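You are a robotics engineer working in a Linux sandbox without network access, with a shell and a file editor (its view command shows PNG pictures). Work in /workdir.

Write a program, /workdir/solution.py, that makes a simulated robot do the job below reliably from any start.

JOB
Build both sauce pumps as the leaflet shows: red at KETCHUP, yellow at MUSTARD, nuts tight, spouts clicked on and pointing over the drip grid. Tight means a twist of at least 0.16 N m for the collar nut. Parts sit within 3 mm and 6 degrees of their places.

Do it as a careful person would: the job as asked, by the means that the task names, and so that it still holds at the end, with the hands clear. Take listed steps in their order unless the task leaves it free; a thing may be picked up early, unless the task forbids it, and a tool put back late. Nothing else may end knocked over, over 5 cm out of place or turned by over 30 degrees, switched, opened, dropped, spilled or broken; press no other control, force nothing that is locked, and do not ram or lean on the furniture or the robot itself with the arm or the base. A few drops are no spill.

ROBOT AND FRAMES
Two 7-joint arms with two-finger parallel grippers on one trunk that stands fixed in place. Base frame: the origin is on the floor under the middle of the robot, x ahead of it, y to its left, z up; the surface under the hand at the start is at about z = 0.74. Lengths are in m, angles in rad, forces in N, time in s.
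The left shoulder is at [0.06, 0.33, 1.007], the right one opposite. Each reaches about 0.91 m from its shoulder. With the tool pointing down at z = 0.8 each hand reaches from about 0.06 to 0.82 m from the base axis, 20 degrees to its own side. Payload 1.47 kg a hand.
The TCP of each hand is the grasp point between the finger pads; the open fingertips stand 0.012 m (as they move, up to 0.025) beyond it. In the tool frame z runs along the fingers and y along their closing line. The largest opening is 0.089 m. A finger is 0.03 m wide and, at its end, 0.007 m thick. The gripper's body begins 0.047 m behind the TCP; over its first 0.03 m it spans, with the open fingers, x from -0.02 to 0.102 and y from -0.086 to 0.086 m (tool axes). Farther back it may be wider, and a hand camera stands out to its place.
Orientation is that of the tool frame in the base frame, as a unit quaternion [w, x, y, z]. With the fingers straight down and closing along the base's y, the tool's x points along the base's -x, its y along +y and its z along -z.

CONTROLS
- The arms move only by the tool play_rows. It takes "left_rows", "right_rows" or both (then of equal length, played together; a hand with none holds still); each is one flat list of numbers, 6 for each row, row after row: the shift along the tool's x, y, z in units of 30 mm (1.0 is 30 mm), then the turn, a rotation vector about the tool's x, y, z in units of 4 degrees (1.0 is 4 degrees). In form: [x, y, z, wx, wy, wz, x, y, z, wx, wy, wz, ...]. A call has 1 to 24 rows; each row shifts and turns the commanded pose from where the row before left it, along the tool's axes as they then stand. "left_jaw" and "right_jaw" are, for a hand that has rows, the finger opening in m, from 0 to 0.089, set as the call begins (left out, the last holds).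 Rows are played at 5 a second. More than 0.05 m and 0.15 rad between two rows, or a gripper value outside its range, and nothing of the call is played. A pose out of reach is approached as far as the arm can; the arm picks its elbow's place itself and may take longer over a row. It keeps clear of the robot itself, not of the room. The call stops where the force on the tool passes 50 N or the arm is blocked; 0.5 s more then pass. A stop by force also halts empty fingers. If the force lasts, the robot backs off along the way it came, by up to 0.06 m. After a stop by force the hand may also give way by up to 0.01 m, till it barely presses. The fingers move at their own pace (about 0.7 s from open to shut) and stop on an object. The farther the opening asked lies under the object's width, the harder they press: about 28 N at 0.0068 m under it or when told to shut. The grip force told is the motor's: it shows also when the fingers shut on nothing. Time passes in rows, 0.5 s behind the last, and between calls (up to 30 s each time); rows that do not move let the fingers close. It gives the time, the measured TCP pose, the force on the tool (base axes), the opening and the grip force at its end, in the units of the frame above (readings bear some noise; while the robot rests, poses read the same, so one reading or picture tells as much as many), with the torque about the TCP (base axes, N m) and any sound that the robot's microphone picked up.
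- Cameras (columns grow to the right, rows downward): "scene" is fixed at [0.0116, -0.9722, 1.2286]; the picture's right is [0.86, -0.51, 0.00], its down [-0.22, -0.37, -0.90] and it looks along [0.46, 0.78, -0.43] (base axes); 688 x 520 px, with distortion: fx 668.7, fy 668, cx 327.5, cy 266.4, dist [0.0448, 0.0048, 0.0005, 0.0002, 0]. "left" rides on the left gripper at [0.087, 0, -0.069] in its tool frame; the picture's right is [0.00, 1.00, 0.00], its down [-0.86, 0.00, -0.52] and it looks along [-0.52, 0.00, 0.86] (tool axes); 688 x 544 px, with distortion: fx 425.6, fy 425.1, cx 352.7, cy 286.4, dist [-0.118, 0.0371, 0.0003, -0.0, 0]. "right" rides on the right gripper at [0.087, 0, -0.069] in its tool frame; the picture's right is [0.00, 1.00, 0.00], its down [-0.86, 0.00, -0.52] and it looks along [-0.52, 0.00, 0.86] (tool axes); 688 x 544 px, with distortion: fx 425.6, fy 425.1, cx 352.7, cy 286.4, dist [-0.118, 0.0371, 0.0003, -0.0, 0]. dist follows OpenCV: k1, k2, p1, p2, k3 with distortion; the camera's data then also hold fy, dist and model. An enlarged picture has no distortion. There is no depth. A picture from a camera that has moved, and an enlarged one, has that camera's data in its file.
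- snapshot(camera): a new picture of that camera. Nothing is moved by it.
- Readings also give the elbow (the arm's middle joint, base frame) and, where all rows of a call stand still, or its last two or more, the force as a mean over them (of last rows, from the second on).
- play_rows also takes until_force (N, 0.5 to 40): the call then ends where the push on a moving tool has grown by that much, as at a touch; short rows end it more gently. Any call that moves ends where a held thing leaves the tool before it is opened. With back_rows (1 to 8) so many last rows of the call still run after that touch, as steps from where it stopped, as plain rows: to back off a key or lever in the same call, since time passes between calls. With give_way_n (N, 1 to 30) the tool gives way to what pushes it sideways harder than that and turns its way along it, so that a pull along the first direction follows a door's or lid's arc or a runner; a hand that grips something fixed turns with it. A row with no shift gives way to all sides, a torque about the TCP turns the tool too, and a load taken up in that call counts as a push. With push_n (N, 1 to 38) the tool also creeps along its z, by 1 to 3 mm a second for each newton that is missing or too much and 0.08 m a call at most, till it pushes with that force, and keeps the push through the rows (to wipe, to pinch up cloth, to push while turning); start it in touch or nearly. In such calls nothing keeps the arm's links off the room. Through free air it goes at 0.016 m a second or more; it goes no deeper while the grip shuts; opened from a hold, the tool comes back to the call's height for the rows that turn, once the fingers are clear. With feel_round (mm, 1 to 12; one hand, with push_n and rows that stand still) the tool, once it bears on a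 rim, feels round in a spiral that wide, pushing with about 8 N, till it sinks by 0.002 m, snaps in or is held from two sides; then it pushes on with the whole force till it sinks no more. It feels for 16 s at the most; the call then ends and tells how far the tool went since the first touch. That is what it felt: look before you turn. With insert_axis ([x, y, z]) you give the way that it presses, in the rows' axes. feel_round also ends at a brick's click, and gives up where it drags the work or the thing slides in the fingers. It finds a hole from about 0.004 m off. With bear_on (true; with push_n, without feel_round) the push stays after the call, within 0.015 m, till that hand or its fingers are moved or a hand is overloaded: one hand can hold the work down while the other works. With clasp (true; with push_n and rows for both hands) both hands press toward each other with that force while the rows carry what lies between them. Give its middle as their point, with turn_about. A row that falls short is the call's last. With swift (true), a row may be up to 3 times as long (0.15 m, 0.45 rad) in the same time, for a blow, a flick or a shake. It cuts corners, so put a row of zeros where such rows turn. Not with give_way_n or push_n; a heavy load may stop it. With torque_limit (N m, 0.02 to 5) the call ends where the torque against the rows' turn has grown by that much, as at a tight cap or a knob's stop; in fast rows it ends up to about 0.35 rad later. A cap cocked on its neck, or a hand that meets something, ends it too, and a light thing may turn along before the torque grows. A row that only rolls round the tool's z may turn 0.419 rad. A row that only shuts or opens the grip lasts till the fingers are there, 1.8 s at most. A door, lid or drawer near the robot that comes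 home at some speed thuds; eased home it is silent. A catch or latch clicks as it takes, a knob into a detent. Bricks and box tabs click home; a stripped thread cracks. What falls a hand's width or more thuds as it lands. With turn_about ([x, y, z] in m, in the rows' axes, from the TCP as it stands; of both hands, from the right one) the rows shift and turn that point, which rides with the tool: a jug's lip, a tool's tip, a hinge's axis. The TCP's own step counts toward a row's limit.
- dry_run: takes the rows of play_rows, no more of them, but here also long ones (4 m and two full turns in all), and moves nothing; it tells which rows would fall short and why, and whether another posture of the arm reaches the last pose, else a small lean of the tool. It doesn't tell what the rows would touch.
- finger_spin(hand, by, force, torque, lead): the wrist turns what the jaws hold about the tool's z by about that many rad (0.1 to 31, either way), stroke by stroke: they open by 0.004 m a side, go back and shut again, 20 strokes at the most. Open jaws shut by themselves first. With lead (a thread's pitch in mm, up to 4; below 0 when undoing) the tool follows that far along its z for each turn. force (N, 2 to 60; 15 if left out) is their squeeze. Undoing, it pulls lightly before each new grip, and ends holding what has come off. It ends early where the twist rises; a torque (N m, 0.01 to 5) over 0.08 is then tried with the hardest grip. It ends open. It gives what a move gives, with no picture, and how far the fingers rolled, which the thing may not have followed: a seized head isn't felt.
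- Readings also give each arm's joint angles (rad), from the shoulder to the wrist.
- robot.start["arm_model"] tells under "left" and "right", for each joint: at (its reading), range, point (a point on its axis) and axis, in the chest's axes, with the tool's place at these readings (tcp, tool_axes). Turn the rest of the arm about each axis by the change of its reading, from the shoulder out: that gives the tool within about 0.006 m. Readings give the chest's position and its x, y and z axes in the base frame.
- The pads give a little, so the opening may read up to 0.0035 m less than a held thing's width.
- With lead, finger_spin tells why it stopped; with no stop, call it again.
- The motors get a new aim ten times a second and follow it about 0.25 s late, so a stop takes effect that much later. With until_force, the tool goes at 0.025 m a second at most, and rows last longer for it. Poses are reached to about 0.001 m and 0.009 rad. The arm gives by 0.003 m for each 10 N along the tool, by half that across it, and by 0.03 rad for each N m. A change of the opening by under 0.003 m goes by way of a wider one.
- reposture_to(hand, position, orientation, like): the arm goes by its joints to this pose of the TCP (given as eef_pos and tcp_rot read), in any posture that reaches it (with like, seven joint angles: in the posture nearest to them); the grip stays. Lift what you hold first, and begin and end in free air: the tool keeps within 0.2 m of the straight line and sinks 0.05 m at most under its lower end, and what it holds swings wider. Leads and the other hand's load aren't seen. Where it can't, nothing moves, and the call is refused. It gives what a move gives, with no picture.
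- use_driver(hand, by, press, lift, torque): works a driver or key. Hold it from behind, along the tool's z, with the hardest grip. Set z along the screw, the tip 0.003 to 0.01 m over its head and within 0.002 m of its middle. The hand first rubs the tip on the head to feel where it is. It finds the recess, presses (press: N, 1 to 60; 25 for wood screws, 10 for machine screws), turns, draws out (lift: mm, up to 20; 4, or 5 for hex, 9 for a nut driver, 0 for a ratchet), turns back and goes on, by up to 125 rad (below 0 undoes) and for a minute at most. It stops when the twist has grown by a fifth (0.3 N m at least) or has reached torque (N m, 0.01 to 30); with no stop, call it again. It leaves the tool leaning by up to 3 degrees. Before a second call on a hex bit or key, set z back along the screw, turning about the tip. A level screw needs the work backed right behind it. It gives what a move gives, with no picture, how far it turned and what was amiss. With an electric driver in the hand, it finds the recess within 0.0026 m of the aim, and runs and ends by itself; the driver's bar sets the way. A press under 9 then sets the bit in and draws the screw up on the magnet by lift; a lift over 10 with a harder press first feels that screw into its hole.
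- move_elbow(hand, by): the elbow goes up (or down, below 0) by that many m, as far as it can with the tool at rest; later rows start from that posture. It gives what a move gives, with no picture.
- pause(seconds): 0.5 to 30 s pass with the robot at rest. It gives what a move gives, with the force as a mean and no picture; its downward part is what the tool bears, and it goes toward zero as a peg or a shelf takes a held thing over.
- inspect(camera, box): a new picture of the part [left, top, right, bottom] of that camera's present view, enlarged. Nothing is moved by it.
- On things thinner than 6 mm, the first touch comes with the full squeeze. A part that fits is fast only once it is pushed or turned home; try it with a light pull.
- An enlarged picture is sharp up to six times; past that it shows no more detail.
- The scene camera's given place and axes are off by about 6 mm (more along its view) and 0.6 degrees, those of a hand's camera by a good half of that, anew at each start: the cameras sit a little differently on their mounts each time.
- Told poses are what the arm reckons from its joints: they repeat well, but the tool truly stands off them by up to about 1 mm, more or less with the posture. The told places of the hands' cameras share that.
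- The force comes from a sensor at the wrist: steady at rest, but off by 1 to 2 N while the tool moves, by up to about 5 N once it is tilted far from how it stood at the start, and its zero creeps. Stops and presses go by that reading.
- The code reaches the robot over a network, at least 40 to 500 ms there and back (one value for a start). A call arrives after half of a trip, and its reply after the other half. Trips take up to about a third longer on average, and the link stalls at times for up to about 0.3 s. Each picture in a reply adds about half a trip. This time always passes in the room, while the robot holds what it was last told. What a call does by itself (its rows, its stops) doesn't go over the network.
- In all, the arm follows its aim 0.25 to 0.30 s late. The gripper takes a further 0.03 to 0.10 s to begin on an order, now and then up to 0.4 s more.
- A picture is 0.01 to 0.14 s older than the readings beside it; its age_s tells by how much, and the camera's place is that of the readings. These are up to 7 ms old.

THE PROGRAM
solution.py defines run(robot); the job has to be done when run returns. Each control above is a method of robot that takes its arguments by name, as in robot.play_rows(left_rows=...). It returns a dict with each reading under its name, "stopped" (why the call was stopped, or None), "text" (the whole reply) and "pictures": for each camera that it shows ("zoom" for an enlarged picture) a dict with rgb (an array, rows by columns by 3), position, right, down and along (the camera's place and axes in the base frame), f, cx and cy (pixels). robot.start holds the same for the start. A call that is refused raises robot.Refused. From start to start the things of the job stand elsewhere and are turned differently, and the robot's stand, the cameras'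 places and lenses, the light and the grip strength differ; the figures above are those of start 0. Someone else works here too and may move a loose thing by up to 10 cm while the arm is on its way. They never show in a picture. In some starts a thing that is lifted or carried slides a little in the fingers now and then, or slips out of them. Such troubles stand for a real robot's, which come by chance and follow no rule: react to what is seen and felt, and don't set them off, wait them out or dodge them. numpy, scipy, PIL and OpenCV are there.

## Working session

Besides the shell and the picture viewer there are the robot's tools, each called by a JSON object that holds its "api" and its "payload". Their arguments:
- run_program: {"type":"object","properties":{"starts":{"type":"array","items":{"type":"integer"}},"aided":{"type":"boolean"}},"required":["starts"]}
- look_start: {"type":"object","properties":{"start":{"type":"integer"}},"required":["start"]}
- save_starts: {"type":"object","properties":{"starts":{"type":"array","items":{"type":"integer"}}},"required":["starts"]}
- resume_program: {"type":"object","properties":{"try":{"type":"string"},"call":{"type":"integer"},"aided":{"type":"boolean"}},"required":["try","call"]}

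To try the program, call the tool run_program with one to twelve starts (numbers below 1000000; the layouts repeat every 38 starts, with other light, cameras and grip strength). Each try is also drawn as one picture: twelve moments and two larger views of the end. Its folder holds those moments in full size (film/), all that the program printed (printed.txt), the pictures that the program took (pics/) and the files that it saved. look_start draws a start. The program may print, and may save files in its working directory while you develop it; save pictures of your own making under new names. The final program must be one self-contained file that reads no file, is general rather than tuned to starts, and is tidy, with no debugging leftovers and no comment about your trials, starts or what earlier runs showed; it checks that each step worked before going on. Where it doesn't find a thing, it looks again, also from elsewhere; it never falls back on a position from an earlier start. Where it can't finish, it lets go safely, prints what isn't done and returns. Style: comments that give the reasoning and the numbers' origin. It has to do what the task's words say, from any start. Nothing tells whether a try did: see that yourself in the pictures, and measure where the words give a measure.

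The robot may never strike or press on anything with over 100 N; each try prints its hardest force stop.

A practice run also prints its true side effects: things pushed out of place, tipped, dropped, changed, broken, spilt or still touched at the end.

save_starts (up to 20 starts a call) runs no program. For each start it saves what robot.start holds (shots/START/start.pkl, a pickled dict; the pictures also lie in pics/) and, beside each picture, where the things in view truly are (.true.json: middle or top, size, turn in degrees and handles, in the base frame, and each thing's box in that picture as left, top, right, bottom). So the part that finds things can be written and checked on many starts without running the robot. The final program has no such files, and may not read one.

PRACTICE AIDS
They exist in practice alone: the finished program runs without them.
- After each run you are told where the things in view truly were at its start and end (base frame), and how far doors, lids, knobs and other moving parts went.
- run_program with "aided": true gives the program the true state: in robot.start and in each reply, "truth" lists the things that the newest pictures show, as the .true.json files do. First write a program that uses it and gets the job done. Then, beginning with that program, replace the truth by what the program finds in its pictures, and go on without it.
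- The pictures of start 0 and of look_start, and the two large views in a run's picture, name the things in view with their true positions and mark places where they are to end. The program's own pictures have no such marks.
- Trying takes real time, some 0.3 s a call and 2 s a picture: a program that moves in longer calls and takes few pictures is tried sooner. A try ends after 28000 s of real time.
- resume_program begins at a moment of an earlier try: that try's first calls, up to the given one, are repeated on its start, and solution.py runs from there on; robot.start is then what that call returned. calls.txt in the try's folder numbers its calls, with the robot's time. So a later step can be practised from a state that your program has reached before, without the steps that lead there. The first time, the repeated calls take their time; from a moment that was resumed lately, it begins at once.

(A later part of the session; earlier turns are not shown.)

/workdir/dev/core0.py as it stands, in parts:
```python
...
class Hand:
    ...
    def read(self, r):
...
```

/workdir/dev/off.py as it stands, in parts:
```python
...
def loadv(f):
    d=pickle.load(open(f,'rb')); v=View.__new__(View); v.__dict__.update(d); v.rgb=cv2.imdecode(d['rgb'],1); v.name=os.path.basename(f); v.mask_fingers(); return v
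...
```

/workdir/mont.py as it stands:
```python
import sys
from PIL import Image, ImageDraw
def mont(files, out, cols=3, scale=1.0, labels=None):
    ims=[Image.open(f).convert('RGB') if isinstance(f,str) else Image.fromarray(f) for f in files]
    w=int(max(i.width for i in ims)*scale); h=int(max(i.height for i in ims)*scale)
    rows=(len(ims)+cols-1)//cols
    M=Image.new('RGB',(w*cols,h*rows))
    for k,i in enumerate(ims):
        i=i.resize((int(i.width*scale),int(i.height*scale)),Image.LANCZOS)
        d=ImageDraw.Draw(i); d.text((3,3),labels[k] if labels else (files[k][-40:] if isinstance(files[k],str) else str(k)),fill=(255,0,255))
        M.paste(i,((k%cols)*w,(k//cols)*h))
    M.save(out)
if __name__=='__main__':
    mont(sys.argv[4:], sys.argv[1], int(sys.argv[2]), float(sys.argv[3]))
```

```bash
cd /workdir; d=$(ls -d runs/* | tail -1); grep -vE ' (swing|line|open) ' $d/log.txt | sed 's/  */ /g; s/ q \[[^]]*\]//; s/stopped in row.*force on the tool changed.*/TOUCH/' | cut -c1-170; tail -1 $d/calls.txt
```

```text
14.5 fix r [ 0.2987 -0.3853 0.7778] err [ 0.3 0. -0.2] [2. 0. 0.] w 0.0357 0.1 f [ 0.2 -0.1 0.4] m [ 0.02 0.03 -0.02] 
15.8 fix r [ 0.2975 -0.3848 0.7779] err [-0.2 0.2 -0.1] [0. 0. 0.] w 0.0357 0.1 f [ 0.2 -0.1 0.8] m [ 0.03 0.03 -0.01] 
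17.9 shut r [ 0.2975 -0.3848 0.778 ] err [-0.2 0.2 -0. ] [0. 0. 0.] w 0.0321 27.8 f [ 0.1 -0.3 0.6] m [-0.03 0.03 -0.03] 
21.2 lift r [ 0.2974 -0.3849 1.0399] err [-0.1 -0.1 -0.1] [2. 0. 0.] w 0.0321 27.9 f [ 0.2 -0.3 -0.9] m [ 0.04 0.03 -0.01] 
29.4 fix r [0.4378 0.0165 0.7969] err [ 0. -0. -0.1] [ 4. -1. -5.] w 0.0321 27.7 f [ 0.3 0.1 -0.6] m [-0.02 0.04 0. ] 
30.7 fix r [0.4381 0.0174 0.7976] err [0.2 0.4 0.6] [ 4. -1. -5.] w 0.0321 27.9 f [ 0. 0.2 -0.5] m [-0.04 0. 0. ] 
33.0 lower r [0.4383 0.0172 0.7897] err [ 0.4 0.2 16.7] [ 4. -1. -5.] w 0.0321 27.6 f [ 0. -0.1 0.6] m [0.02 0.14 0.03] TOUCH
 depth left mm 12.7
 truth sauce pump stand [0.436, -0.043, 0.773] [0.244, 0.184, 0.066] 178.0 0
 truth drip grid [0.438, 0.017, 0.761] [0.17, 0.055, 0.018] -2.0 9
look well [ 0.3744 -0.0704 0.74 ] 0.54 0.54
look jar [ 0.5245 -0.4449 0.744 ] 0.99 0.97
57.0 fix r [ 0.5244 -0.4896 0.8473] err [-0.3 -0.3 0.3] [-2. 2. 2.] w 0.0303 0.2 f [ 0.5 0.3 -0.2] m [-0.06 0.07 -0.01] 
59.3 shut r [ 0.5248 -0.4889 0.8471] err [0.1 0.4 0.1] [-2. 2. 2.] w 0.0057 27.0 f [0.8 0.4 0. ] m [-0.07 0.12 -0.01] 
62.2 lift r [ 0.5245 -0.4889 1.0402] err [-0.3 0. 0.2] [-2. 2. 2.] w 0.0057 26.3 f [ 0.4 0.3 -0.9] m [-0.09 0.06 0. ] 
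69.8 fix r [ 0.3737 -0.1147 0.916 ] err [-0.5 0. -0. ] [-2. 2. 2.] w 0.0057 27.2 f [ 0.5 0. -1.4] m [-0.05 0.08 0. ] 
71.0 fix r [ 0.3753 -0.1155 0.9159] err [ 0.4 -0.5 -0.1] [-2. 2. 2.] w 0.0057 26.5 f [ 0.4 0. -1. ] m [-0.05 0.06 0. ] 
75.6 lower r [ 0.3756 -0.1145 0.8513] err [0.7 0.5 9.3] [0. 2. 2.] w 0.0057 27.0 f [ 0.3 -0.4 0.4] m [-0.01 0.06 0.01] TOUCH
 depth left mm 5.3
look jar [ 0.3735 -0.0691 0.743 ] 0.39 0.51
 truth sauce pump stand [0.436, -0.043, 0.773] [0.244, 0.184, 0.066] 178.0 0
 truth red sauce jar [0.525, 0.265, 0.794] [0.094, 0.094, 0.1] -90.0 0
 truth yellow sauce jar [0.376, -0.07, 0.798] [0.094, 0.094, 0.1] -90.0 0
look lid [ 0.5244 -0.3251 0.744 ] 0.8 0.92
97.6 fix r [ 0.5248 -0.3244 0.7798] err [0.4 0.3 0.2] [-2. -2. 2.] w 0.0645 0.0 f [-0.2 -0.1 0.1] m [ 0.01 -0.03 -0.01] 
98.9 fix r [ 0.5243 -0.3254 0.7798] err [0.3 0. 0.2] [-2. -2. 2.] w 0.0645 0.0 f [ 0.1 -0.1 0. ] m [ 0.01 0.01 -0.01] 
101.2 shut r [ 0.5243 -0.3254 0.7799] err [0.3 0. 0.3] [ 0. -2. 2.] w 0.0459 27.3 f [-0.1 -0.2 0.1] m [ 0.05 -0.03 0. ] 
104.5 lift r [ 0.5238 -0.3252 1.0403] err [-0.5 0.2 0.3] [ 0. -2. 2.] w 0.0459 27.7 f [-0.4 -0.6 -1.1] m [ 0.07 -0.06 0. ] 
111.8 fix r [ 0.3739 -0.0694 0.8878] err [ 0.7 -0.5 -0.1] [ 0. -2. 2.] w 0.0459 27.1 f [-0.1 -0.5 -1.2] m [ 0.06 -0.01 -0.01] 
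113.1 fix r [ 0.3728 -0.0688 0.8886] err [-0. -0.2 0.7] [ 0. -2. 2.] w 0.0459 28.1 f [-0.1 -0.7 -0.9] m [ 0.1 -0.01 0. ] 
115.2 lower r [ 0.3732 -0.0684 0.885 ] err [ 0.4 0.2 16.1] [ 0. -2. 2.] w 0.0459 27.4 f [-0.2 -0.3 -1.2] m [ 0.03 -0.03 -0.01] TOUCH
 depth left mm 12.1
look lid [ 0.3718 -0.0696 0.837 ] 0.38 0.39
 truth red sauce jar [0.525, 0.265, 0.794] [0.094, 0.094, 0.1] -90.0 0
 truth pump lid [0.528, 0.135, 0.755] [0.096, 0.096, 0.022] 11.0 0
 truth yellow sauce jar [0.376, -0.07, 0.798] [0.094, 0.094, 0.1] -89.0 0
 truth pump lid [0.374, -0.069, 0.856] [0.096, 0.096, 0.022] -94.0 5
look cylinder [ 0.4251 -0.5816 0.74 ] 0.62 0.58
134.8 fix r [ 0.4257 -0.5818 0.8646] err [0.5 0.1 0.2] [-2. 2. 1.] w 0.0552 0.1 f [ 0.3 -0.6 0.1] m [ 0.08 0.06 -0.02] 
136.1 fix r [ 0.4249 -0.5813 0.8648] err [0.3 0.4 0.4] [-2. 0. 1.] w 0.0552 0.0 f [ 0.3 -0.3 0. ] m [ 0.03 0.05 -0.01] 
138.4 shut r [ 0.4249 -0.5814 0.8648] err [0.3 0.3 0.4] [-2. 2. 1.] w 0.0321 27.6 f [ 0.4 -0.7 0.2] m [0.06 0.08 0. ] 
141.4 lift r [ 0.4247 -0.5812 1.04 ] err [-0.2 0.2 0. ] [-2. 2. 1.] w 0.0321 28.1 f [-0.2 -0.2 -0.3] m [ 0.01 -0.03 -0.01] 
147.4 fix r [ 0.3719 -0.0692 0.9935] err [1.5 0.7 2.7] [ 4. -4. 2.] w 0.0315 27.7 f [ 0.5 -0.4 4. ] m [ 0. -0.05 0. ] 
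148.7 fix r [ 0.3713 -0.07 0.9935] err [1.5 0.3 2.7] [ 6. -4. 2.] w 0.0315 28.1 f [0.6 0.4 3.8] m [ 0.06 -0.1 -0.02] 
150.7 lower r [ 0.3708 -0.0702 0.9931] err [ 1. 0.1 106.3] [ 6. -4. 2.] w 0.0315 28.0 f [ 0.2 -0.3 0.3] m [ 0.01 -0.04 -0.02] TOUCH
 depth left mm 102.3
look cylinder [ 0.3771 -0.0701 0.766 ] 0.21 0.27
 truth red sauce jar [0.525, 0.265, 0.794] [0.094, 0.094, 0.1] -90.0 0
 truth pump lid [0.528, 0.135, 0.755] [0.096, 0.096, 0.022] 11.0 0
 truth pump cylinder [0.448, 0.423, 0.796] [0.042, 0.042, 0.112] 96.0 0
 truth yellow sauce jar [0.376, -0.07, 0.798] [0.094, 0.094, 0.1] -89.0 0
 truth pump lid [0.375, -0.069, 0.856] [0.096, 0.096, 0.022] -93.0 5
 truth pump cylinder [0.48, -0.113, 0.766] [0.042, 0.042, 0.112] 98.0 87
170.5 fix r [ 0.5568 -0.567 0.7675] err [-0.5 0. 0.1] [ 2. -0. 1.] w 0.0399 0.1 f [ 0. -0.8 0.2] m [0.09 0. 0. ] 
172.8 shut r [ 0.5571 -0.5662 0.7673] err [-0.2 0.8 -0.1] [ 2. -0. 1.] w 0.0159 27.9 f [-0.2 -0.2 0.2] m [ 0.01 -0.04 0. ] 
176.2 lift r [ 0.5567 -0.5659 1.0402] err [-0.4 0.3 0.2] [ 2. -0. 1.] w 0.0159 28.1 f [0.3 0.4 0.2] m [-0.08 0.05 -0.01] 
182.6 fix r [ 0.3777 -0.0704 0.9154] err [ 0.4 -0.3 0.1] [2. 0. 2.] w 0.0159 27.6 f [ 0.1 -0.4 0. ] m [ 0.04 0.02 -0.01] 
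184.0 fix r [ 0.3767 -0.0699 0.9155] err [ 0.1 -0.1 0.2] [2. 0. 2.] w 0.0159 27.9 f [ 0. -0.5 0. ] m [ 0.05 0.01 -0.01] 
 truth pump cylinder [0.448, 0.423, 0.796] [0.042, 0.042, 0.112] 96.0 0
 truth valve ball [0.289, 0.177, 0.752] [0.016, 0.016, 0.016] -41.0 0
 truth pump cylinder [0.48, -0.113, 0.766] [0.042, 0.042, 0.112] 98.0 87
 truth valve ball [0.376, -0.069, 0.76] [0.016, 0.016, 0.016] 148.0 27
look spring [ 0.215 -0.3599 0.74 ] 0.73 0.85
203.6 fix r [ 0.2155 -0.36 0.81 ] err [ 0.5 -0.1 0.1] [ 2. 0. -0.] w 0.0453 0.1 f [ 0.2 -0.1 0.5] m [ 0. 0.04 -0.01] 
205.0 fix r [ 0.2153 -0.3602 0.81 ] err [ 0.8 -0.4 0.1] [-0. 8. 0.] w 0.0453 0.0 f [-0.1 -0.3 0.1] m [ 0.03 -0.01 -0.01] 
207.3 shut r [ 0.2153 -0.3602 0.81 ] err [ 0.8 -0.4 0.1] [-2. 8. 0.] w 0.0225 27.7 f [-0.1 -0.5 0.3] m [ 0.05 -0.02 -0.01] 
210.1 lift r [ 0.2151 -0.3599 1.0092] err [ -0.2 0.3 -30.8] [-2. -4. -2.] w 0.0 20.7 f [-0.4 -0.3 0.1] m [ 0.04 -0.05 0. ] stopped in row 7 (right hand): the held thing l
217.0 fix r [ 0.3768 -0.0702 0.9562] err [ 0. -0.5 0.2] [-2. 0. -2.] w 0.0 20.8 f [-0.2 -0.6 0.2] m [ 0.08 -0.02 -0.01] 
220.3 lower r [ 0.3772 -0.0699 0.9161] err [ 0.4 -0.2 0.1] [-4. 0. -2.] w 0.0 20.3 f [ 0.4 -0.3 0.5] m [ 0.02 0.07 -0.02] 
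 depth left mm 0.1
 truth pump cylinder [0.448, 0.423, 0.796] [0.042, 0.042, 0.112] 96.0 0
 truth valve ball [0.289, 0.177, 0.752] [0.016, 0.016, 0.016] -41.0 0
 truth return spring [0.527, 0.363, 0.767] [0.023, 0.023, 0.055] -23.0 0
 truth pump cylinder [0.48, -0.113, 0.766] [0.042, 0.042, 0.112] 98.0 87
 truth valve ball [0.376, -0.069, 0.76] [0.016, 0.016, 0.016] 148.0 27
 truth return spring [0.272, -0.342, 0.761] [0.023, 0.023, 0.055] -45.0 103
look plunger [ 0.4293 -0.4119 0.744 ] 0.68 0.77
237.9 shut r [ 0.4292 -0.412 0.8396] err [-0.1 -0.1 0.3] [-2. 0. -2.] w 0.012 28.0 f [-0.2 -0.2 0.5] m [ 0.01 0. -0.01] 
241.1 lift r [ 0.429 -0.4118 1.0404] err [-0.2 0.2 0.4] [-2. 0. -4.] w 0.012 27.6 f [ 0.2 -0.5 0.1] m [ 0.05 0.02 -0.01] 
248.2 fix r [ 0.3774 -0.0695 0.9834] err [ 0.3 0.1 -0.2] [-2. 0. -4.] w 0.012 27.9 f [ 0.1 -0.1 0.3] m [-0.01 0.02 -0.01] 
249.6 fix r [ 0.377 -0.0704 0.9832] err [ 0.2 -0.2 -0.4] [-2. 0. -2.] w 0.012 28.0 f [ 0. -0.5 0.3] m [ 0.06 0.01 -0.01] 
254.1 lower r [ 0.3767 -0.0701 0.9089] err [-0.1 0.1 0.3] [-2. -2. -4.] w 0.012 28.3 f [ 0.3 -0.1 -0.1] m [0. 0.05 0. ] 
 depth left mm 0.3
 truth pump cylinder [0.448, 0.423, 0.796] [0.042, 0.042, 0.112] 96.0 0
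 truth valve ball [0.289, 0.177, 0.752] [0.016, 0.016, 0.016] -41.0 0
 truth return spring [0.527, 0.363, 0.767] [0.023, 0.023, 0.055] -23.0 0
 truth red-tipped plunger [0.43, 0.232, 0.794] [0.024, 0.024, 0.1] -90.0 0
 truth pump cylinder [0.48, -0.113, 0.766] [0.042, 0.042, 0.112] 98.0 87
 truth valve ball [0.376, -0.069, 0.76] [0.016, 0.016, 0.016] 148.0 29
 truth return spring [0.272, -0.342, 0.761] [0.023, 0.023, 0.055] -45.0 103
 truth yellow-tipped plunger [0.381, -0.074, 0.818] [0.024, 0.024, 0.1] -91.0 5
159 261.3 s pause
```

```bash
cd /workdir && ls && ls dev runs runs/009_start0 | head -150 && cat dev/core0.py
```

```text
dev
mont.py
pics
runs
shots
solution.py
start0
v
dev:
base.py
cal1.py
core0.py
d0_left.npy
d0_right.npy
e1.py
e2.py
e3.py
e4.py
e5.py
e6.py
e7.py
log.txt
m1.py
off.py
t1.py
tools.py
vis0.py
x0.py

runs:
002_start0
003_start0
004_start0
005_start0
006_start0
006_start10
006_start17
007_start0
008_start0
008_start17
009_start0

runs/009_start0:
calls.txt
film
film.png
log.txt
pics
printed.txt
solution.py
start0.pkl
v001_right_grid.pkl
v002_right_gripped.pkl
v003_right_lifted.pkl
v004_right_above.pkl
v005_right_done.pkl
v006_right_well.pkl
v007_right_jar.pkl
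v008_right_gripped.pkl
v009_right_lifted.pkl
v010_right_above.pkl
v011_right_jar.pkl
v012_right_lid.pkl
v013_right_gripped.pkl
v014_right_lifted.pkl
v015_right_above.pkl
v016_right_lid.pkl
v017_right_cylinder.pkl
v018_right_gripped.pkl
v019_right_lifted.pkl
v020_right_above.pkl
v021_right_cylinder.pkl
v022_right_ball.pkl
v023_right_gripped.pkl
v024_right_lifted.pkl
v025_right_above.pkl
v026_right_done.pkl
v027_right_spring.pkl
v028_right_gripped.pkl
v029_right_lifted.pkl
v030_right_above.pkl
v031_right_done.pkl
v032_right_plunger.pkl
v033_right_gripped.pkl
v034_right_lifted.pkl
v035_right_above.pkl
v036_right_done.pkl
import time
import cv2
import numpy as np
from scipy.spatial.transform import Rotation
LOG = open('log.txt', 'w')
np.set_printoptions(precision=4, suppress=True, linewidth=200)
def log(*a):
    print(*a, file=LOG, flush=True)
def extra(r):
    return [l for l in r['text'].split('\n') if not l.startswith(('left_','right_','chest','t:')) and 'joints allow' not in l]
UP = np.array([0.0, 0.0, 1.0])
def turn(v):
    return cv2.Rodrigues(np.asarray(v, float))[0]
def rotvec(R):
    return Rotation.from_matrix(R).as_rotvec()
def wrap(a):
    return (a + np.pi) % (2 * np.pi) - np.pi
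def aim(heading, tilt=0.0):
    c, s = np.cos(tilt), np.sin(tilt)
    return turn(heading * UP) @ np.array([[c, 0, s], [0, -1, 0], [s, 0, -c]])

class Hand:
    def __init__(self, robot, side):
        self.robot, self.side = robot, side
        m = robot.start['arm_model'][side]
        chest = np.array(robot.start['chest position'])
        self.q0, self.points, self.axes = np.array(m['at']), np.array(m['point']) + chest, np.array(m['axis'])
        self.tcp0, self.R0 = np.array(m['tcp']) + chest, np.array(m['tool_axes']).T
        self.limits = np.array(m['range'])
        self.shoulder = self.points[0]
        self.read(robot.start)
        self.resync()
    def read(self, r):
        k = self.side
        self.p = np.array(r[k + '_eef_pos'])
        self.R = Rotation.from_quat(np.roll(r[k + '_tcp_rot'], -1)).as_matrix()
        self.force, self.moment = np.array(r[k + '_force']), np.array(r[k + '_moment'])
        self.width, self.q = r[k + '_gripper_width'], np.array(r[k + '_joint angles'])
        self.grip = r[k + '_finger_force']
        self.r = r
        return r
    def resync(self):
        self.aim_p, self.aim_R = self.p.copy(), self.R.copy()
    def forward(self, q):
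        R, t = np.eye(3), np.zeros(3)
        pts, axs = [], []
        for point, axis, d in zip(self.points, self.axes, q - self.q0):
            pts.append(R @ point + t); axs.append(R @ axis)
            step = turn(axis * d)
            R, t = R @ step, t + R @ (point - step @ point)
        return R @ self.tcp0 + t, R @ self.R0, np.array(pts), np.array(axs)
    def bearing(self, p):
        return np.arctan2(p[1] - self.shoulder[1], p[0] - self.shoulder[0])
    def posture(self, p, R):
        free = [0, 1, 3, 4, 5, 6]
        sense = self.axes[0, 2]
        b = self.bearing(p - 0.25 * R[:, 2])
        q = np.array([sense * b, 0.0, 0.0, 2.0, 0.0, 1.1, -sense * wrap(np.arctan2(R[1, 0], R[0, 0]) - b)])
        for _ in range(40):
            p1, R1, pts, axs = self.forward(q)
            e = np.r_[p - p1, 0.3 * rotvec(R @ R1.T)]
            if np.linalg.norm(e) < 1e-4:
                return q
            J = np.c_[np.cross(axs, p1 - pts), 0.3 * axs][free].T
            d = J.T @ np.linalg.solve(J @ J.T + 1e-4 * np.eye(6), e)
            q[free] += d / max(1.0, np.abs(d).max() / 0.4)
        return None
    def swing(self, p, R):
        q = self.posture(np.array(p), R)
        quat = np.roll(Rotation.from_matrix(R).as_quat(), 1)
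        r = self.read(self.robot.reposture_to(hand=self.side, position=[float(x) for x in p], orientation=quat.tolist(), like=q.tolist()))
        self.aim_p, self.aim_R = np.array(p, float), R.copy()
        self.show('swing', q)
        return r
    def line(self, p, R=None, jaw=None, step=0.04, still=0, tag='line', **kw):
        p = np.array(p, float); R = self.aim_R if R is None else R
        rv = rotvec(self.aim_R.T @ R)
        n = max(1, int(np.ceil(max(np.linalg.norm(p - self.aim_p) / step, np.linalg.norm(rv) / 0.12))))
        rows = [np.r_[(self.aim_R @ turn(rv * i / n)).T @ (p - self.aim_p) / n / 0.03, rv / n / np.radians(4)] for i in range(n)] + [np.zeros(6)] * still
        a = {self.side + '_rows': np.ravel(rows).tolist()}
        if jaw is not None: a[self.side + '_jaw'] = float(jaw)
        r = self.read(self.robot.play_rows(**a, **kw))
        self.aim_p, self.aim_R = p, R.copy()
        self.show(tag)
        if r['stopped'] or kw or 'out of reach' in r['text']: self.resync()
        return r
    def show(self, tag, *more):
        log(f"{self.r['t']:.1f}", tag, self.side[0], self.p, 'err', ((self.p - self.aim_p)*1e3).round(1), (rotvec(self.R@self.aim_R.T)*1e3).round(0), 'w', self.width, self.grip, 'f', self.force, 'm', self.moment, 'q', self.q.round(2), *[m.round(2) for m in more], self.r['stopped'] or '', *extra(self.r))
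```

```bash
cd /workdir && cat dev/vis0.py
```

```text
from scipy.optimize import least_squares
from scipy.ndimage import gaussian_filter1d
CAMERA = np.array([0.087, 0.0, -0.069])
def tip(width):
    return np.sqrt(0.055 ** 2 - (0.0355 - (0.0888 - width) / 2) ** 2) - 0.0296
def finger_boxes(width):
    e, h = tip(width), width / 2
    out = []
    for s in (-1, 1):
        out.append(((-0.016, 0.016), (s * h, s * (h + 0.007)), (e - 0.012, e)))
        out.append(((-0.016, 0.016), (s * h, s * (h + 0.014)), (e - 0.042, e - 0.010)))
        out.append(((-0.016, 0.016), (s * h, s * (h + 0.024)), (e - 0.060, e - 0.038)))
        out.append(((-0.016, 0.016), (s * (h + 0.005), s * (h + 0.042)), (e - 0.075, e - 0.052)))
    return out
def corners(box):
    return np.array(np.meshgrid(*box)).reshape(3, -1).T

class View:
    def __init__(self, pic, mount=np.zeros(6), tool=None):
        self.rgb = pic['rgb']
        self.told = np.array(pic['position']), np.c_[pic['right'], pic['down'], pic['along']]
        self.f = np.array([pic['f'], pic.get('fy', pic['f'])])
        self.c = np.array([pic['cx'], pic['cy']])
        self.dist = pic.get('dist', np.zeros(5))
        self.tool = tool
        self.remount(mount)
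        self.mask_fingers()
    def remount(self, mount):
        self.pos = self.told[0] + self.told[1] @ mount[:3]
        self.axes = self.told[1] @ turn(mount[3:])
    def mask_fingers(self, margin=0.0015):
        self.clear = np.full(self.rgb.shape[:2], 255, np.uint8)
        if self.tool is None: return
        p, R, width = self.tool
        for box in finger_boxes(width):
            pts = corners(box)
            pts += margin * np.sign(pts - pts.mean(0))
            uv = self.project(p + pts @ R.T)
            cv2.fillConvexPoly(self.clear, cv2.convexHull(uv.round().astype(np.int32)), 0)
    def project(self, P):
        c = (P - self.pos) @ self.axes
        xy = c[..., :2] / np.maximum(c[..., 2:], 1e-3)
        x, y = xy[..., 0], xy[..., 1]
        r2 = np.minimum(x * x + y * y, 2.0)
        k1, k2, p1, p2, _ = self.dist
        g = 1 + k1 * r2 + k2 * r2 * r2
        return np.stack([x * g + 2 * p1 * x * y + p2 * (r2 + 2 * x * x), y * g + p1 * (r2 + 2 * y * y) + 2 * p2 * x * y], -1) * self.f + self.c
    def sample(self, uv):
        uv = uv.astype(np.float32)
        return (cv2.remap(self.rgb, uv, None, cv2.INTER_LINEAR).astype(np.float32),
                cv2.remap(self.clear, uv, None, cv2.INTER_LINEAR) > 250)
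    def pixel(self, P):
        return np.linalg.norm(P - self.pos) / self.f[0]
    def plan(self, centre, half, res):
        n = int(np.ceil(half / res))
        a = np.arange(-n, n + 1) * res
        grid = np.stack(np.meshgrid(a, a, [0.0], indexing='ij'), -1)[:, :, 0] + centre
        return self.sample(self.project(grid)) + (grid,)

def circle(r, h, eye=None, arc='all'):
    n = int(np.clip(2 * np.pi * r / 0.0012, 40, 140))
    a = np.arange(n) * 2 * np.pi / n
    N = np.c_[np.cos(a), np.sin(a), np.zeros(n)]
    if arc != 'all':
        facing = N[:, :2] @ eye[:2] / np.linalg.norm(eye[:2])
        N = N[facing > 0.3 if arc == 'near' else facing < -0.3]
    return np.c_[r * N + h * UP, np.cross(UP, N)]

RINGS = {
 'jar': [(0.046, 0.1, 'all'), (0.0435, 0.1, 'all')],
 'lid': [(0.0225, 0.022, 'all'), (0.0171, 0.022, 'all'), (0.0475, 0.0095, 'all')],
 'cylinder': [(0.0135, 0.112, 'all'), (0.015, 0.112, 'all'), (0.0125, 0.111, 'far'), (0.0207, 0.098, 'near'), (0.021, 0.093, 'near')],
 'plunger': [(0.0046, 0.1, 'all'), (0.006, 0.0986, 'far'), (0.006, 0.088, 'near'), (0.012, 0.014, 'near')],
 'nut': [(0.0214, 0.019, 'all'), (0.0072, 0.019, 'all')],
 'ring': [(0.0107, 0.014, 'all'), (0.0068, 0.014, 'all'), (0.011, 0.0003, 'near')],
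 'spout': [(0.015, 0.028, 'all'), (0.017, 0.026, 'all')],
 'spring': [(0.0105, 0.054, 'all'), (0.0105, 0.001, 'near')],
 'well': [(0.0477, 0.066, 'all')],
}
def outline(kind, eye):
    return np.concatenate([circle(r, h, eye, arc) for r, h, arc in RINGS[kind]])

def edge_field(img, ok, floor=5.0):
    img = cv2.GaussianBlur(img, (0, 0), 0.7)
    gx, gy = cv2.Sobel(img, -1, 0, 1, scale=0.125), cv2.Sobel(img, -1, 1, 0, scale=0.125)
    xx, yy, xy = (gx * gx).sum(2), (gy * gy).sum(2), (gx * gy).sum(2)
    w = cv2.erode(ok.astype(np.uint8), np.ones((5, 5), np.uint8)) / (xx + yy + floor ** 2)
    return (xx - yy) * w, 2 * xy * w

def match(view, model, foot, reach, res=None):
    top = model[:, 2].max()
    centre = foot + top * UP
    res = res or max(view.pixel(centre), reach / 150)
    def flat(P):
        d = P - view.pos
        return (view.pos + d * ((centre[2] - view.pos[2]) / d[:, 2:]) - centre)[:, :2]
    pts = flat(foot + model[:, :3])
    t = flat(foot + model[:, :3] + 1e-4 * model[:, 3:]) - pts
    a = 2 * np.arctan2(t[:, 0], -t[:, 1])
    m = int(np.abs(pts).max() / res) + 2
    img, ok, grid = view.plan(centre, reach + (m + 3) * res, res)
    score = 0
    ij = (pts / res + m).round().astype(int)
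    for field, weight in zip(edge_field(img, ok), (np.cos(a), np.sin(a))):
        kernel = np.zeros((2 * m + 1, 2 * m + 1), np.float32)
        np.add.at(kernel, tuple(ij.T), weight / len(a))
        score = score + cv2.filter2D(field, -1, kernel, borderType=cv2.BORDER_CONSTANT)
    score[np.linalg.norm(grid - centre, axis=2) > reach] = -1
    i = np.unravel_index(score.argmax(), score.shape)
    return grid[i] - top * UP, score[i]

def find_edges(view, P, T, span):
    uv = view.project(P)
    t = view.project(P + 1e-4 * T) - uv
    t /= np.linalg.norm(t, axis=1, keepdims=True) + 1e-9
    n = np.c_[-t[:, 1], t[:, 0]]
    s = np.arange(-span - 2.5, span + 2.6, 0.5)
    img, ok = 0, True
    for side in (-1, 0, 1):
        i, o = view.sample(uv[:, None] + s[:, None] * n[:, None] + side * t[:, None])
        img, ok = img + i / 3, ok & o.all(1)
    g = 2 * np.linalg.norm(gaussian_filter1d(img, 1.4, axis=1, order=1), axis=2)
    peak = (g[:, 1:-1] > g[:, :-2]) & (g[:, 1:-1] >= g[:, 2:]) & (np.abs(s[1:-1]) <= span) & (g[:, 1:-1] > 3.0)
    i = 1 + (peak * np.sqrt(g[:, 1:-1]) * np.exp(-(s[1:-1] / span) ** 2)).argmax(1)
    a, b, c = (g[np.arange(len(g)), i + k] for k in (-1, 0, 1))
    off = s[i] + 0.25 * (a - c) / np.minimum(a - 2 * b + c, -1e-6)
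    return uv + np.clip(off, -span, span)[:, None] * n, n, ok & peak.any(1), ok

def refine(view, shape, x, sigma, spans=(4, 3, 2, 2)):
    x0, x, sigma = np.array(x, float), np.array(x, float), np.array(sigma)
    for span in spans:
        P, T = shape(x)
        q, n, hit, seen = find_edges(view, P, T, span)
        for _ in range(3):
            uv = view.project(shape(x)[0])
            r = ((q - uv) * n).sum(1)
            J = np.stack([((view.project(shape(x + d)[0]) - uv) * n).sum(1) for d in np.eye(len(x)) * 1e-5], 1) / 1e-5
            w = hit / (1 + (r / (0.3 * span)) ** 2)
            H = J.T @ (J * w[:, None]) + np.diag(sigma ** -2.0)
            x = x + np.linalg.solve(H, J.T @ (w * r) + (x0 - x) / sigma ** 2)
    good = hit & (np.abs(r) < 1.0)
    return x, good.sum() / max(seen.sum(), 0.5 * len(seen)), (q, n, good)

def locate(view, kind, foot, reach=0.015, heights=(0.0,), free_z=1e-6):
    foot = np.array(foot, float)
    model = outline(kind, view.pos - foot)
    foot, s = max((match(view, model, foot + dz * UP, reach) for dz in heights), key=lambda m: m[1])
    model = outline(kind, view.pos - foot)
    foot, s = match(view, model, foot, 0.002)
    x, quality, edges = refine(view, lambda x: (x + model[:, :3], model[:, 3:]), foot, [0.01, 0.01, free_z])
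    return x, quality, s, model, edges

def calibrate(views, things):
    """views: (view, slack)."""
    obs = []
    for i, (view, slack) in enumerate(views):
        for j, (kind, foot) in enumerate(things):
            x, quality, s, model, (q, n, good) = locate(view, kind, foot, 0.015, np.arange(-0.009, 0.0091, 0.003), 0.005)
            log('cal', i, kind, x, round(quality, 2), round(s, 2))
            if quality > 0.5 and s > 0.35:
                obs.append((i, j, model[good, :3], q[good], n[good]))
    slack = np.repeat([s for _, s in views], 3)
    def residual(x):
        x = x * 1e-3
        feet, shifts = x[6:6 + 2 * len(things)].reshape(-1, 2), x[6 + 2 * len(things):]
        for view, _ in views: view.remount(x[:6])
        out = [((views[i][0].project(P + things[j][1] + np.r_[feet[j], 0] + shifts[3 * i:3 * i + 3]) - q) * n).sum(1) / 1.0 for i, j, P, q, n in obs]
        return np.concatenate(out + [x[:3] / 0.005, x[3:6] / 0.006, feet.ravel() / 0.05, shifts / slack])
    r = least_squares(residual, np.zeros(6 + 2 * len(things) + 3 * len(views)))
    residual(r.x)
    log('mount', r.x[:6], 'feet', [t[1][:2] + r.x[6+2*j:8+2*j]*1e-3 for j,t in enumerate(things)], 'rms', np.sqrt(np.mean(r.fun**2)), '\n shifts', r.x[6+2*len(things):].round(2))
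    return r.x[:6] * 1e-3

def draw(view, model, foot, name=None, img=None):
    img = cv2.resize(view.rgb, None, fx=2, fy=2, interpolation=cv2.INTER_CUBIC) if img is None else img
    for u, v in view.project(foot + model[:, :3]):
        cv2.circle(img, (int(round((2*u+.5)*4)), int(round((2*v+.5)*4))), 3, (255, 0, 255), -1, cv2.LINE_AA, 2)
    if name: cv2.imwrite(name, img[..., ::-1])
    return img

import pickle
COUNT = [0]
def keep(view, tag):
    COUNT[0] += 1
    ok, buf = cv2.imencode('.png', view.rgb)
    d = dict(view.__dict__); d['rgb'] = buf; del d['clear']
    pickle.dump(d, open(f'v{COUNT[0]:03d}_{tag}.pkl', 'wb'))
def snap(H, tag='v'):
    pic = H.robot.snapshot(camera=H.side)['pictures'][H.side]
    v = View(pic, getattr(H, 'mount', np.zeros(6)), (H.p, H.R, H.width)); keep(v, H.side + '_' + tag)
    return v
def zoom(H, P, size, tag='z'):
    pic = H.robot.start['pictures'][H.side]
    R0 = Rotation.from_quat(np.roll(H.robot.start[H.side + '_tcp_rot'], -1)).as_matrix()
    probe = View(pic, getattr(H, 'mount', np.zeros(6)))
    P0 = np.array(H.robot.start[H.side + '_eef_pos']) + R0 @ H.R.T @ (np.array(P) - H.p)
    half = np.clip(size / probe.pixel(P0) / 2, 46, 272) * np.array([688 / 544, 1])
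    mid = np.clip(probe.project(P0), half, [688, 544] - half)
    pic = H.robot.inspect(camera=H.side, box=[int(round(b)) for b in np.r_[mid - half, mid + half]])['pictures']['zoom']
    v = View(pic, getattr(H, 'mount', np.zeros(6)), (H.p, H.R, H.width)); keep(v, H.side + '_' + tag)
    return v
```

```bash
cd /workdir && cat dev/x0.py dev/e7.py dev/off.py
```

```text
def setup(robot):
    if 'arm_model' not in robot.start:
        robot.start['arm_model'] = START0['arm_model']
    L, R = Hand(robot,'left'), Hand(robot,'right')
    R.mount = np.array([0.739,-0.783,-5.96,3.4842,-5.8495,-3.3948])*1e-3
    L.mount = np.array([-1.3492,0.9469,7.3325,1.8042,1.0737,0.5131])*1e-3
    return L, R
def tr(H, *names):
    for t in H.r.get('truth', []):
        if any(n in t['name'] for n in names): log('   truth', t['name'], t['centre'], t['size'], t['yaw'], t['tilt'])
def exact(H, p, R=None, **kw):
    p = np.array(p, float)
    H.line(p, R, still=1, **kw)
    for i in range(2):
        if np.linalg.norm((H.p - p)[:2]) < 0.00025: break
        H.line(H.aim_p + np.r_[(p - H.p)[:2], 0], still=1, tag='fix')
def look(H, kind, foot, heading, size=0.1, reach=0.012, up=0.10):
    top = max(h for _, h, _ in RINGS[kind])
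    p = np.array(foot) + (top + up) * UP
    H.swing(np.r_[p[:2], max(p[2], 1.03)], aim(heading))
    H.line(p, still=2)
    v = zoom(H, foot + top * UP, size, kind)
    x, q, s, model, _ = locate(v, kind, foot, reach)
    log('look', kind, x, round(q, 2), round(s, 2))
    return x
def grab(H, foot, tip_h, width, jaw, off=np.zeros(3), shut=0.0):
    p = foot + off + (tip_h + tip(width)) * UP
    H.line(p + 0.05 * UP, jaw=jaw)
    exact(H, p)
    H.line(H.aim_p, jaw=shut, still=4, tag='shut')
    held = H.R.T @ (foot - H.p); held[1] = (H.R.T @ -off)[1]
    zoom(H, H.p + 0.02 * H.R[:, 2], 0.13, 'gripped')
    H.line(np.r_[H.p[:2], 1.04], still=2, tag='lift')
    zoom(H, H.p + 0.02 * H.R[:, 2], 0.13, 'lifted')
    return held
def carry(H, held, foot, heading, above):
    Rm = aim(heading)
    p = foot - Rm @ held
    H.swing(np.r_[p[:2], max(1.04, p[2] + above)], Rm)
    exact(H, p + above * UP)
    zoom(H, H.p + 0.03 * H.R[:, 2], 0.13, 'above')
    return p
def lower(H, p, force=4, extra_=0.004):
    H.line(np.r_[H.aim_p[:2], p[2] - extra_], until_force=force, step=0.005 if H.aim_p[2]-p[2]<0.1 else 0.006, tag='lower')
    log('   depth left mm', round((H.p[2] - p[2]) * 1e3, 1))
def let_go(H, jaw):
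    H.line(H.aim_p, jaw=jaw, still=3, tag='open')
    H.line(np.r_[H.aim_p[:2], 1.04], still=1)
    H.read(H.robot.pause(seconds=0.5))
def run(robot):
    L, H = setup(robot)
    L.swing([0.35,0.45,1.08], aim(0.3))
    # grid
    foot=np.array([0.298,-0.385,0.744])
    H.swing([0.298,-0.385,1.0], aim(0)); H.line([0.298,-0.385,0.86], still=2, jaw=0.036); zoom(H, foot, 0.2, 'grid')
    held=grab(H, foot, 0.009, 0.031, 0.035)
    p=carry(H, held, np.array([0.438,0.0175,0.743]), np.radians(88), 0.02)
    lower(H,p); let_go(H,0.036); zoom(H,[0.438,0.0,0.75],0.3,'done'); H.read(robot.pause(seconds=.5)); tr(H,'grid','stand')
    # jar
    well=look(H,'well',np.array([0.375,-0.072,0.74]),0.3,0.14)
    foot=look(H,'jar',np.array([0.525,-0.445,0.744]),0.0,0.14)
    held=grab(H, foot, 0.078, 0.004, 0.03, off=np.array([0,-0.0445,0]))
    p=carry(H, held, well+0.003*UP, 0.0, 0.07)
    lower(H,p); let_go(H,0.02)
    jar=look(H,'jar',well+0.003*UP,0.0,0.14); H.read(robot.pause(seconds=.5)); tr(H,'jar','stand')
    # lid
    foot=look(H,'lid',np.array([0.525,-0.325,0.744]),0.0,0.14)
    held=grab(H, foot, 0.012, 0.046, 0.065)
    p=carry(H, held, jar+0.094*UP, 0.0, 0.015)
    lower(H,p); let_go(H,0.06)
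    lid=look(H,'lid',jar+0.094*UP,0.0,0.14); H.read(robot.pause(seconds=.5)); tr(H,'jar','lid')
    # cylinder
    foot=look(H,'cylinder',np.array([0.426,-0.582,0.74]),-0.3,0.08)
    held=grab(H, foot, 0.0995, 0.032, 0.055)
    p=carry(H, held, lid+(0.022-0.093)*UP, 0.0, 0.10)
    lower(H,p); let_go(H,0.05)
    cyl=look(H,'cylinder',lid+(0.022-0.093)*UP,0.0,0.08); H.read(robot.pause(seconds=.5)); tr(H,'jar','lid','cyl')
    # ball
    foot=np.array([0.557,-0.567,0.74])
    H.swing([0.557,-0.567,1.03], aim(-0.3)); H.line([0.557,-0.567,0.86], still=2); zoom(H, foot, 0.08, 'ball')
    held=grab(H, foot, 0.002, 0.016, 0.04)
    p=carry(H, held, cyl+0.112*UP, 0.0, 0.01)
    H.line(p); let_go(H,0.03); zoom(H,cyl+0.1*UP,0.08,'done'); H.read(robot.pause(seconds=.5)); tr(H,'ball','cyl')
    # spring
    foot=look(H,'spring',np.array([0.215,-0.36,0.74]),0.0,0.1)
    held=grab(H, foot, 0.035, 0.023, 0.045)
    p=carry(H, held, cyl+(0.112-0.032)*UP, 0.0, 0.04)
    lower(H,p,extra_=0); let_go(H,0.035); zoom(H,cyl+0.1*UP,0.08,'done'); H.read(robot.pause(seconds=.5)); tr(H,'ball','cyl','spring')
    # plunger
    foot=look(H,'plunger',np.array([0.43,-0.412,0.744]),0.0,0.1)
    held=grab(H, foot, 0.07, 0.012, 0.035)
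    p=carry(H, held, cyl+(0.112-0.065)*UP, 0.0, 0.075)
    lower(H,p,force=2,extra_=0); let_go(H,0.03); zoom(H,cyl+0.14*UP,0.12,'done'); H.read(robot.pause(seconds=.5)); tr(H,'ball','cyl','spring','plunger')
    pickle.dump(robot.start, open('start0.pkl','wb'))
import glob, json, sys, os
exec(open('/workdir/dev/core0.py').read()); exec(open('/workdir/dev/vis0.py').read())
def log(*a): print(*a)
sys.path.insert(0,'/workdir')
from mont import mont
def loadv(f):
    d=pickle.load(open(f,'rb')); v=View.__new__(View); v.__dict__.update(d); v.rgb=cv2.imdecode(d['rgb'],1); v.name=os.path.basename(f); v.mask_fingers(); return v
def truth(s):
    th={}
    for c in ['scene','left','right']:
        for t in json.load(open(f'/workdir/shots/{s}/pics/000_{c}.true.json'))['things']:
            th[(t['name'],tuple(t['centre']))]=t
    return list(th.values())
def foot(t): return np.r_[t['centre'][:2], t['centre'][2]-t['size'][2]/2]
```

View /workdir/start0/pics/000_scene.png

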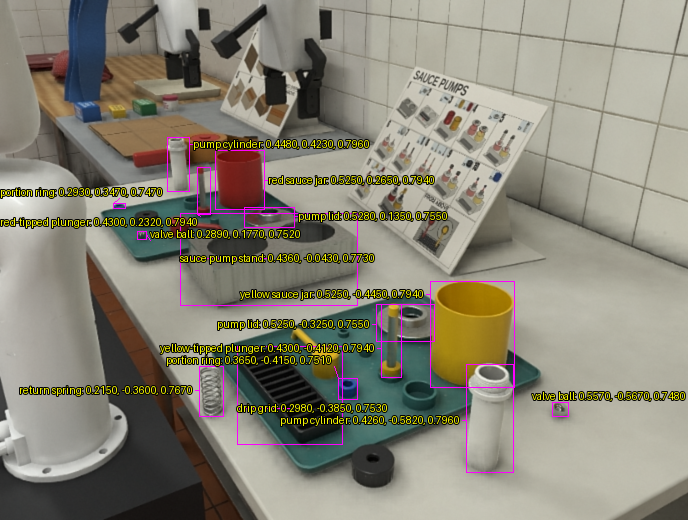

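```bash
cd /workdir && cat > /tmp/a.py <<'E'
exec(open('/workdir/dev/off.py').read())
fs=sorted(glob.glob('runs/009_start0/v*.pkl'))
out=[]
for f in fs:
    v=loadv(f); n='v/tmp_'+os.path.basename(f)[:-4]+'.png'; cv2.imwrite(n,v.rgb[...,::-1]); out.append(n)
mont(out[:12],'v/m1.png',4,0.6)
mont(out[12:24],'v/m2.png',4,0.6)
mont(out[24:],'v/m3.png',4,0.6)
E
python3 /tmp/a.py; cat mont.py
```

```text
import sys
from PIL import Image, ImageDraw
def mont(files, out, cols=3, scale=1.0, labels=None):
    ims=[Image.open(f).convert('RGB') if isinstance(f,str) else Image.fromarray(f) for f in files]
    w=int(max(i.width for i in ims)*scale); h=int(max(i.height for i in ims)*scale)
    rows=(len(ims)+cols-1)//cols
    M=Image.new('RGB',(w*cols,h*rows))
    for k,i in enumerate(ims):
        i=i.resize((int(i.width*scale),int(i.height*scale)),Image.LANCZOS)
        d=ImageDraw.Draw(i); d.text((3,3),labels[k] if labels else (files[k][-40:] if isinstance(files[k],str) else str(k)),fill=(255,0,255))
        M.paste(i,((k%cols)*w,(k//cols)*h))
    M.save(out)
if __name__=='__main__':
    mont(sys.argv[4:], sys.argv[1], int(sys.argv[2]), float(sys.argv[3]))
```

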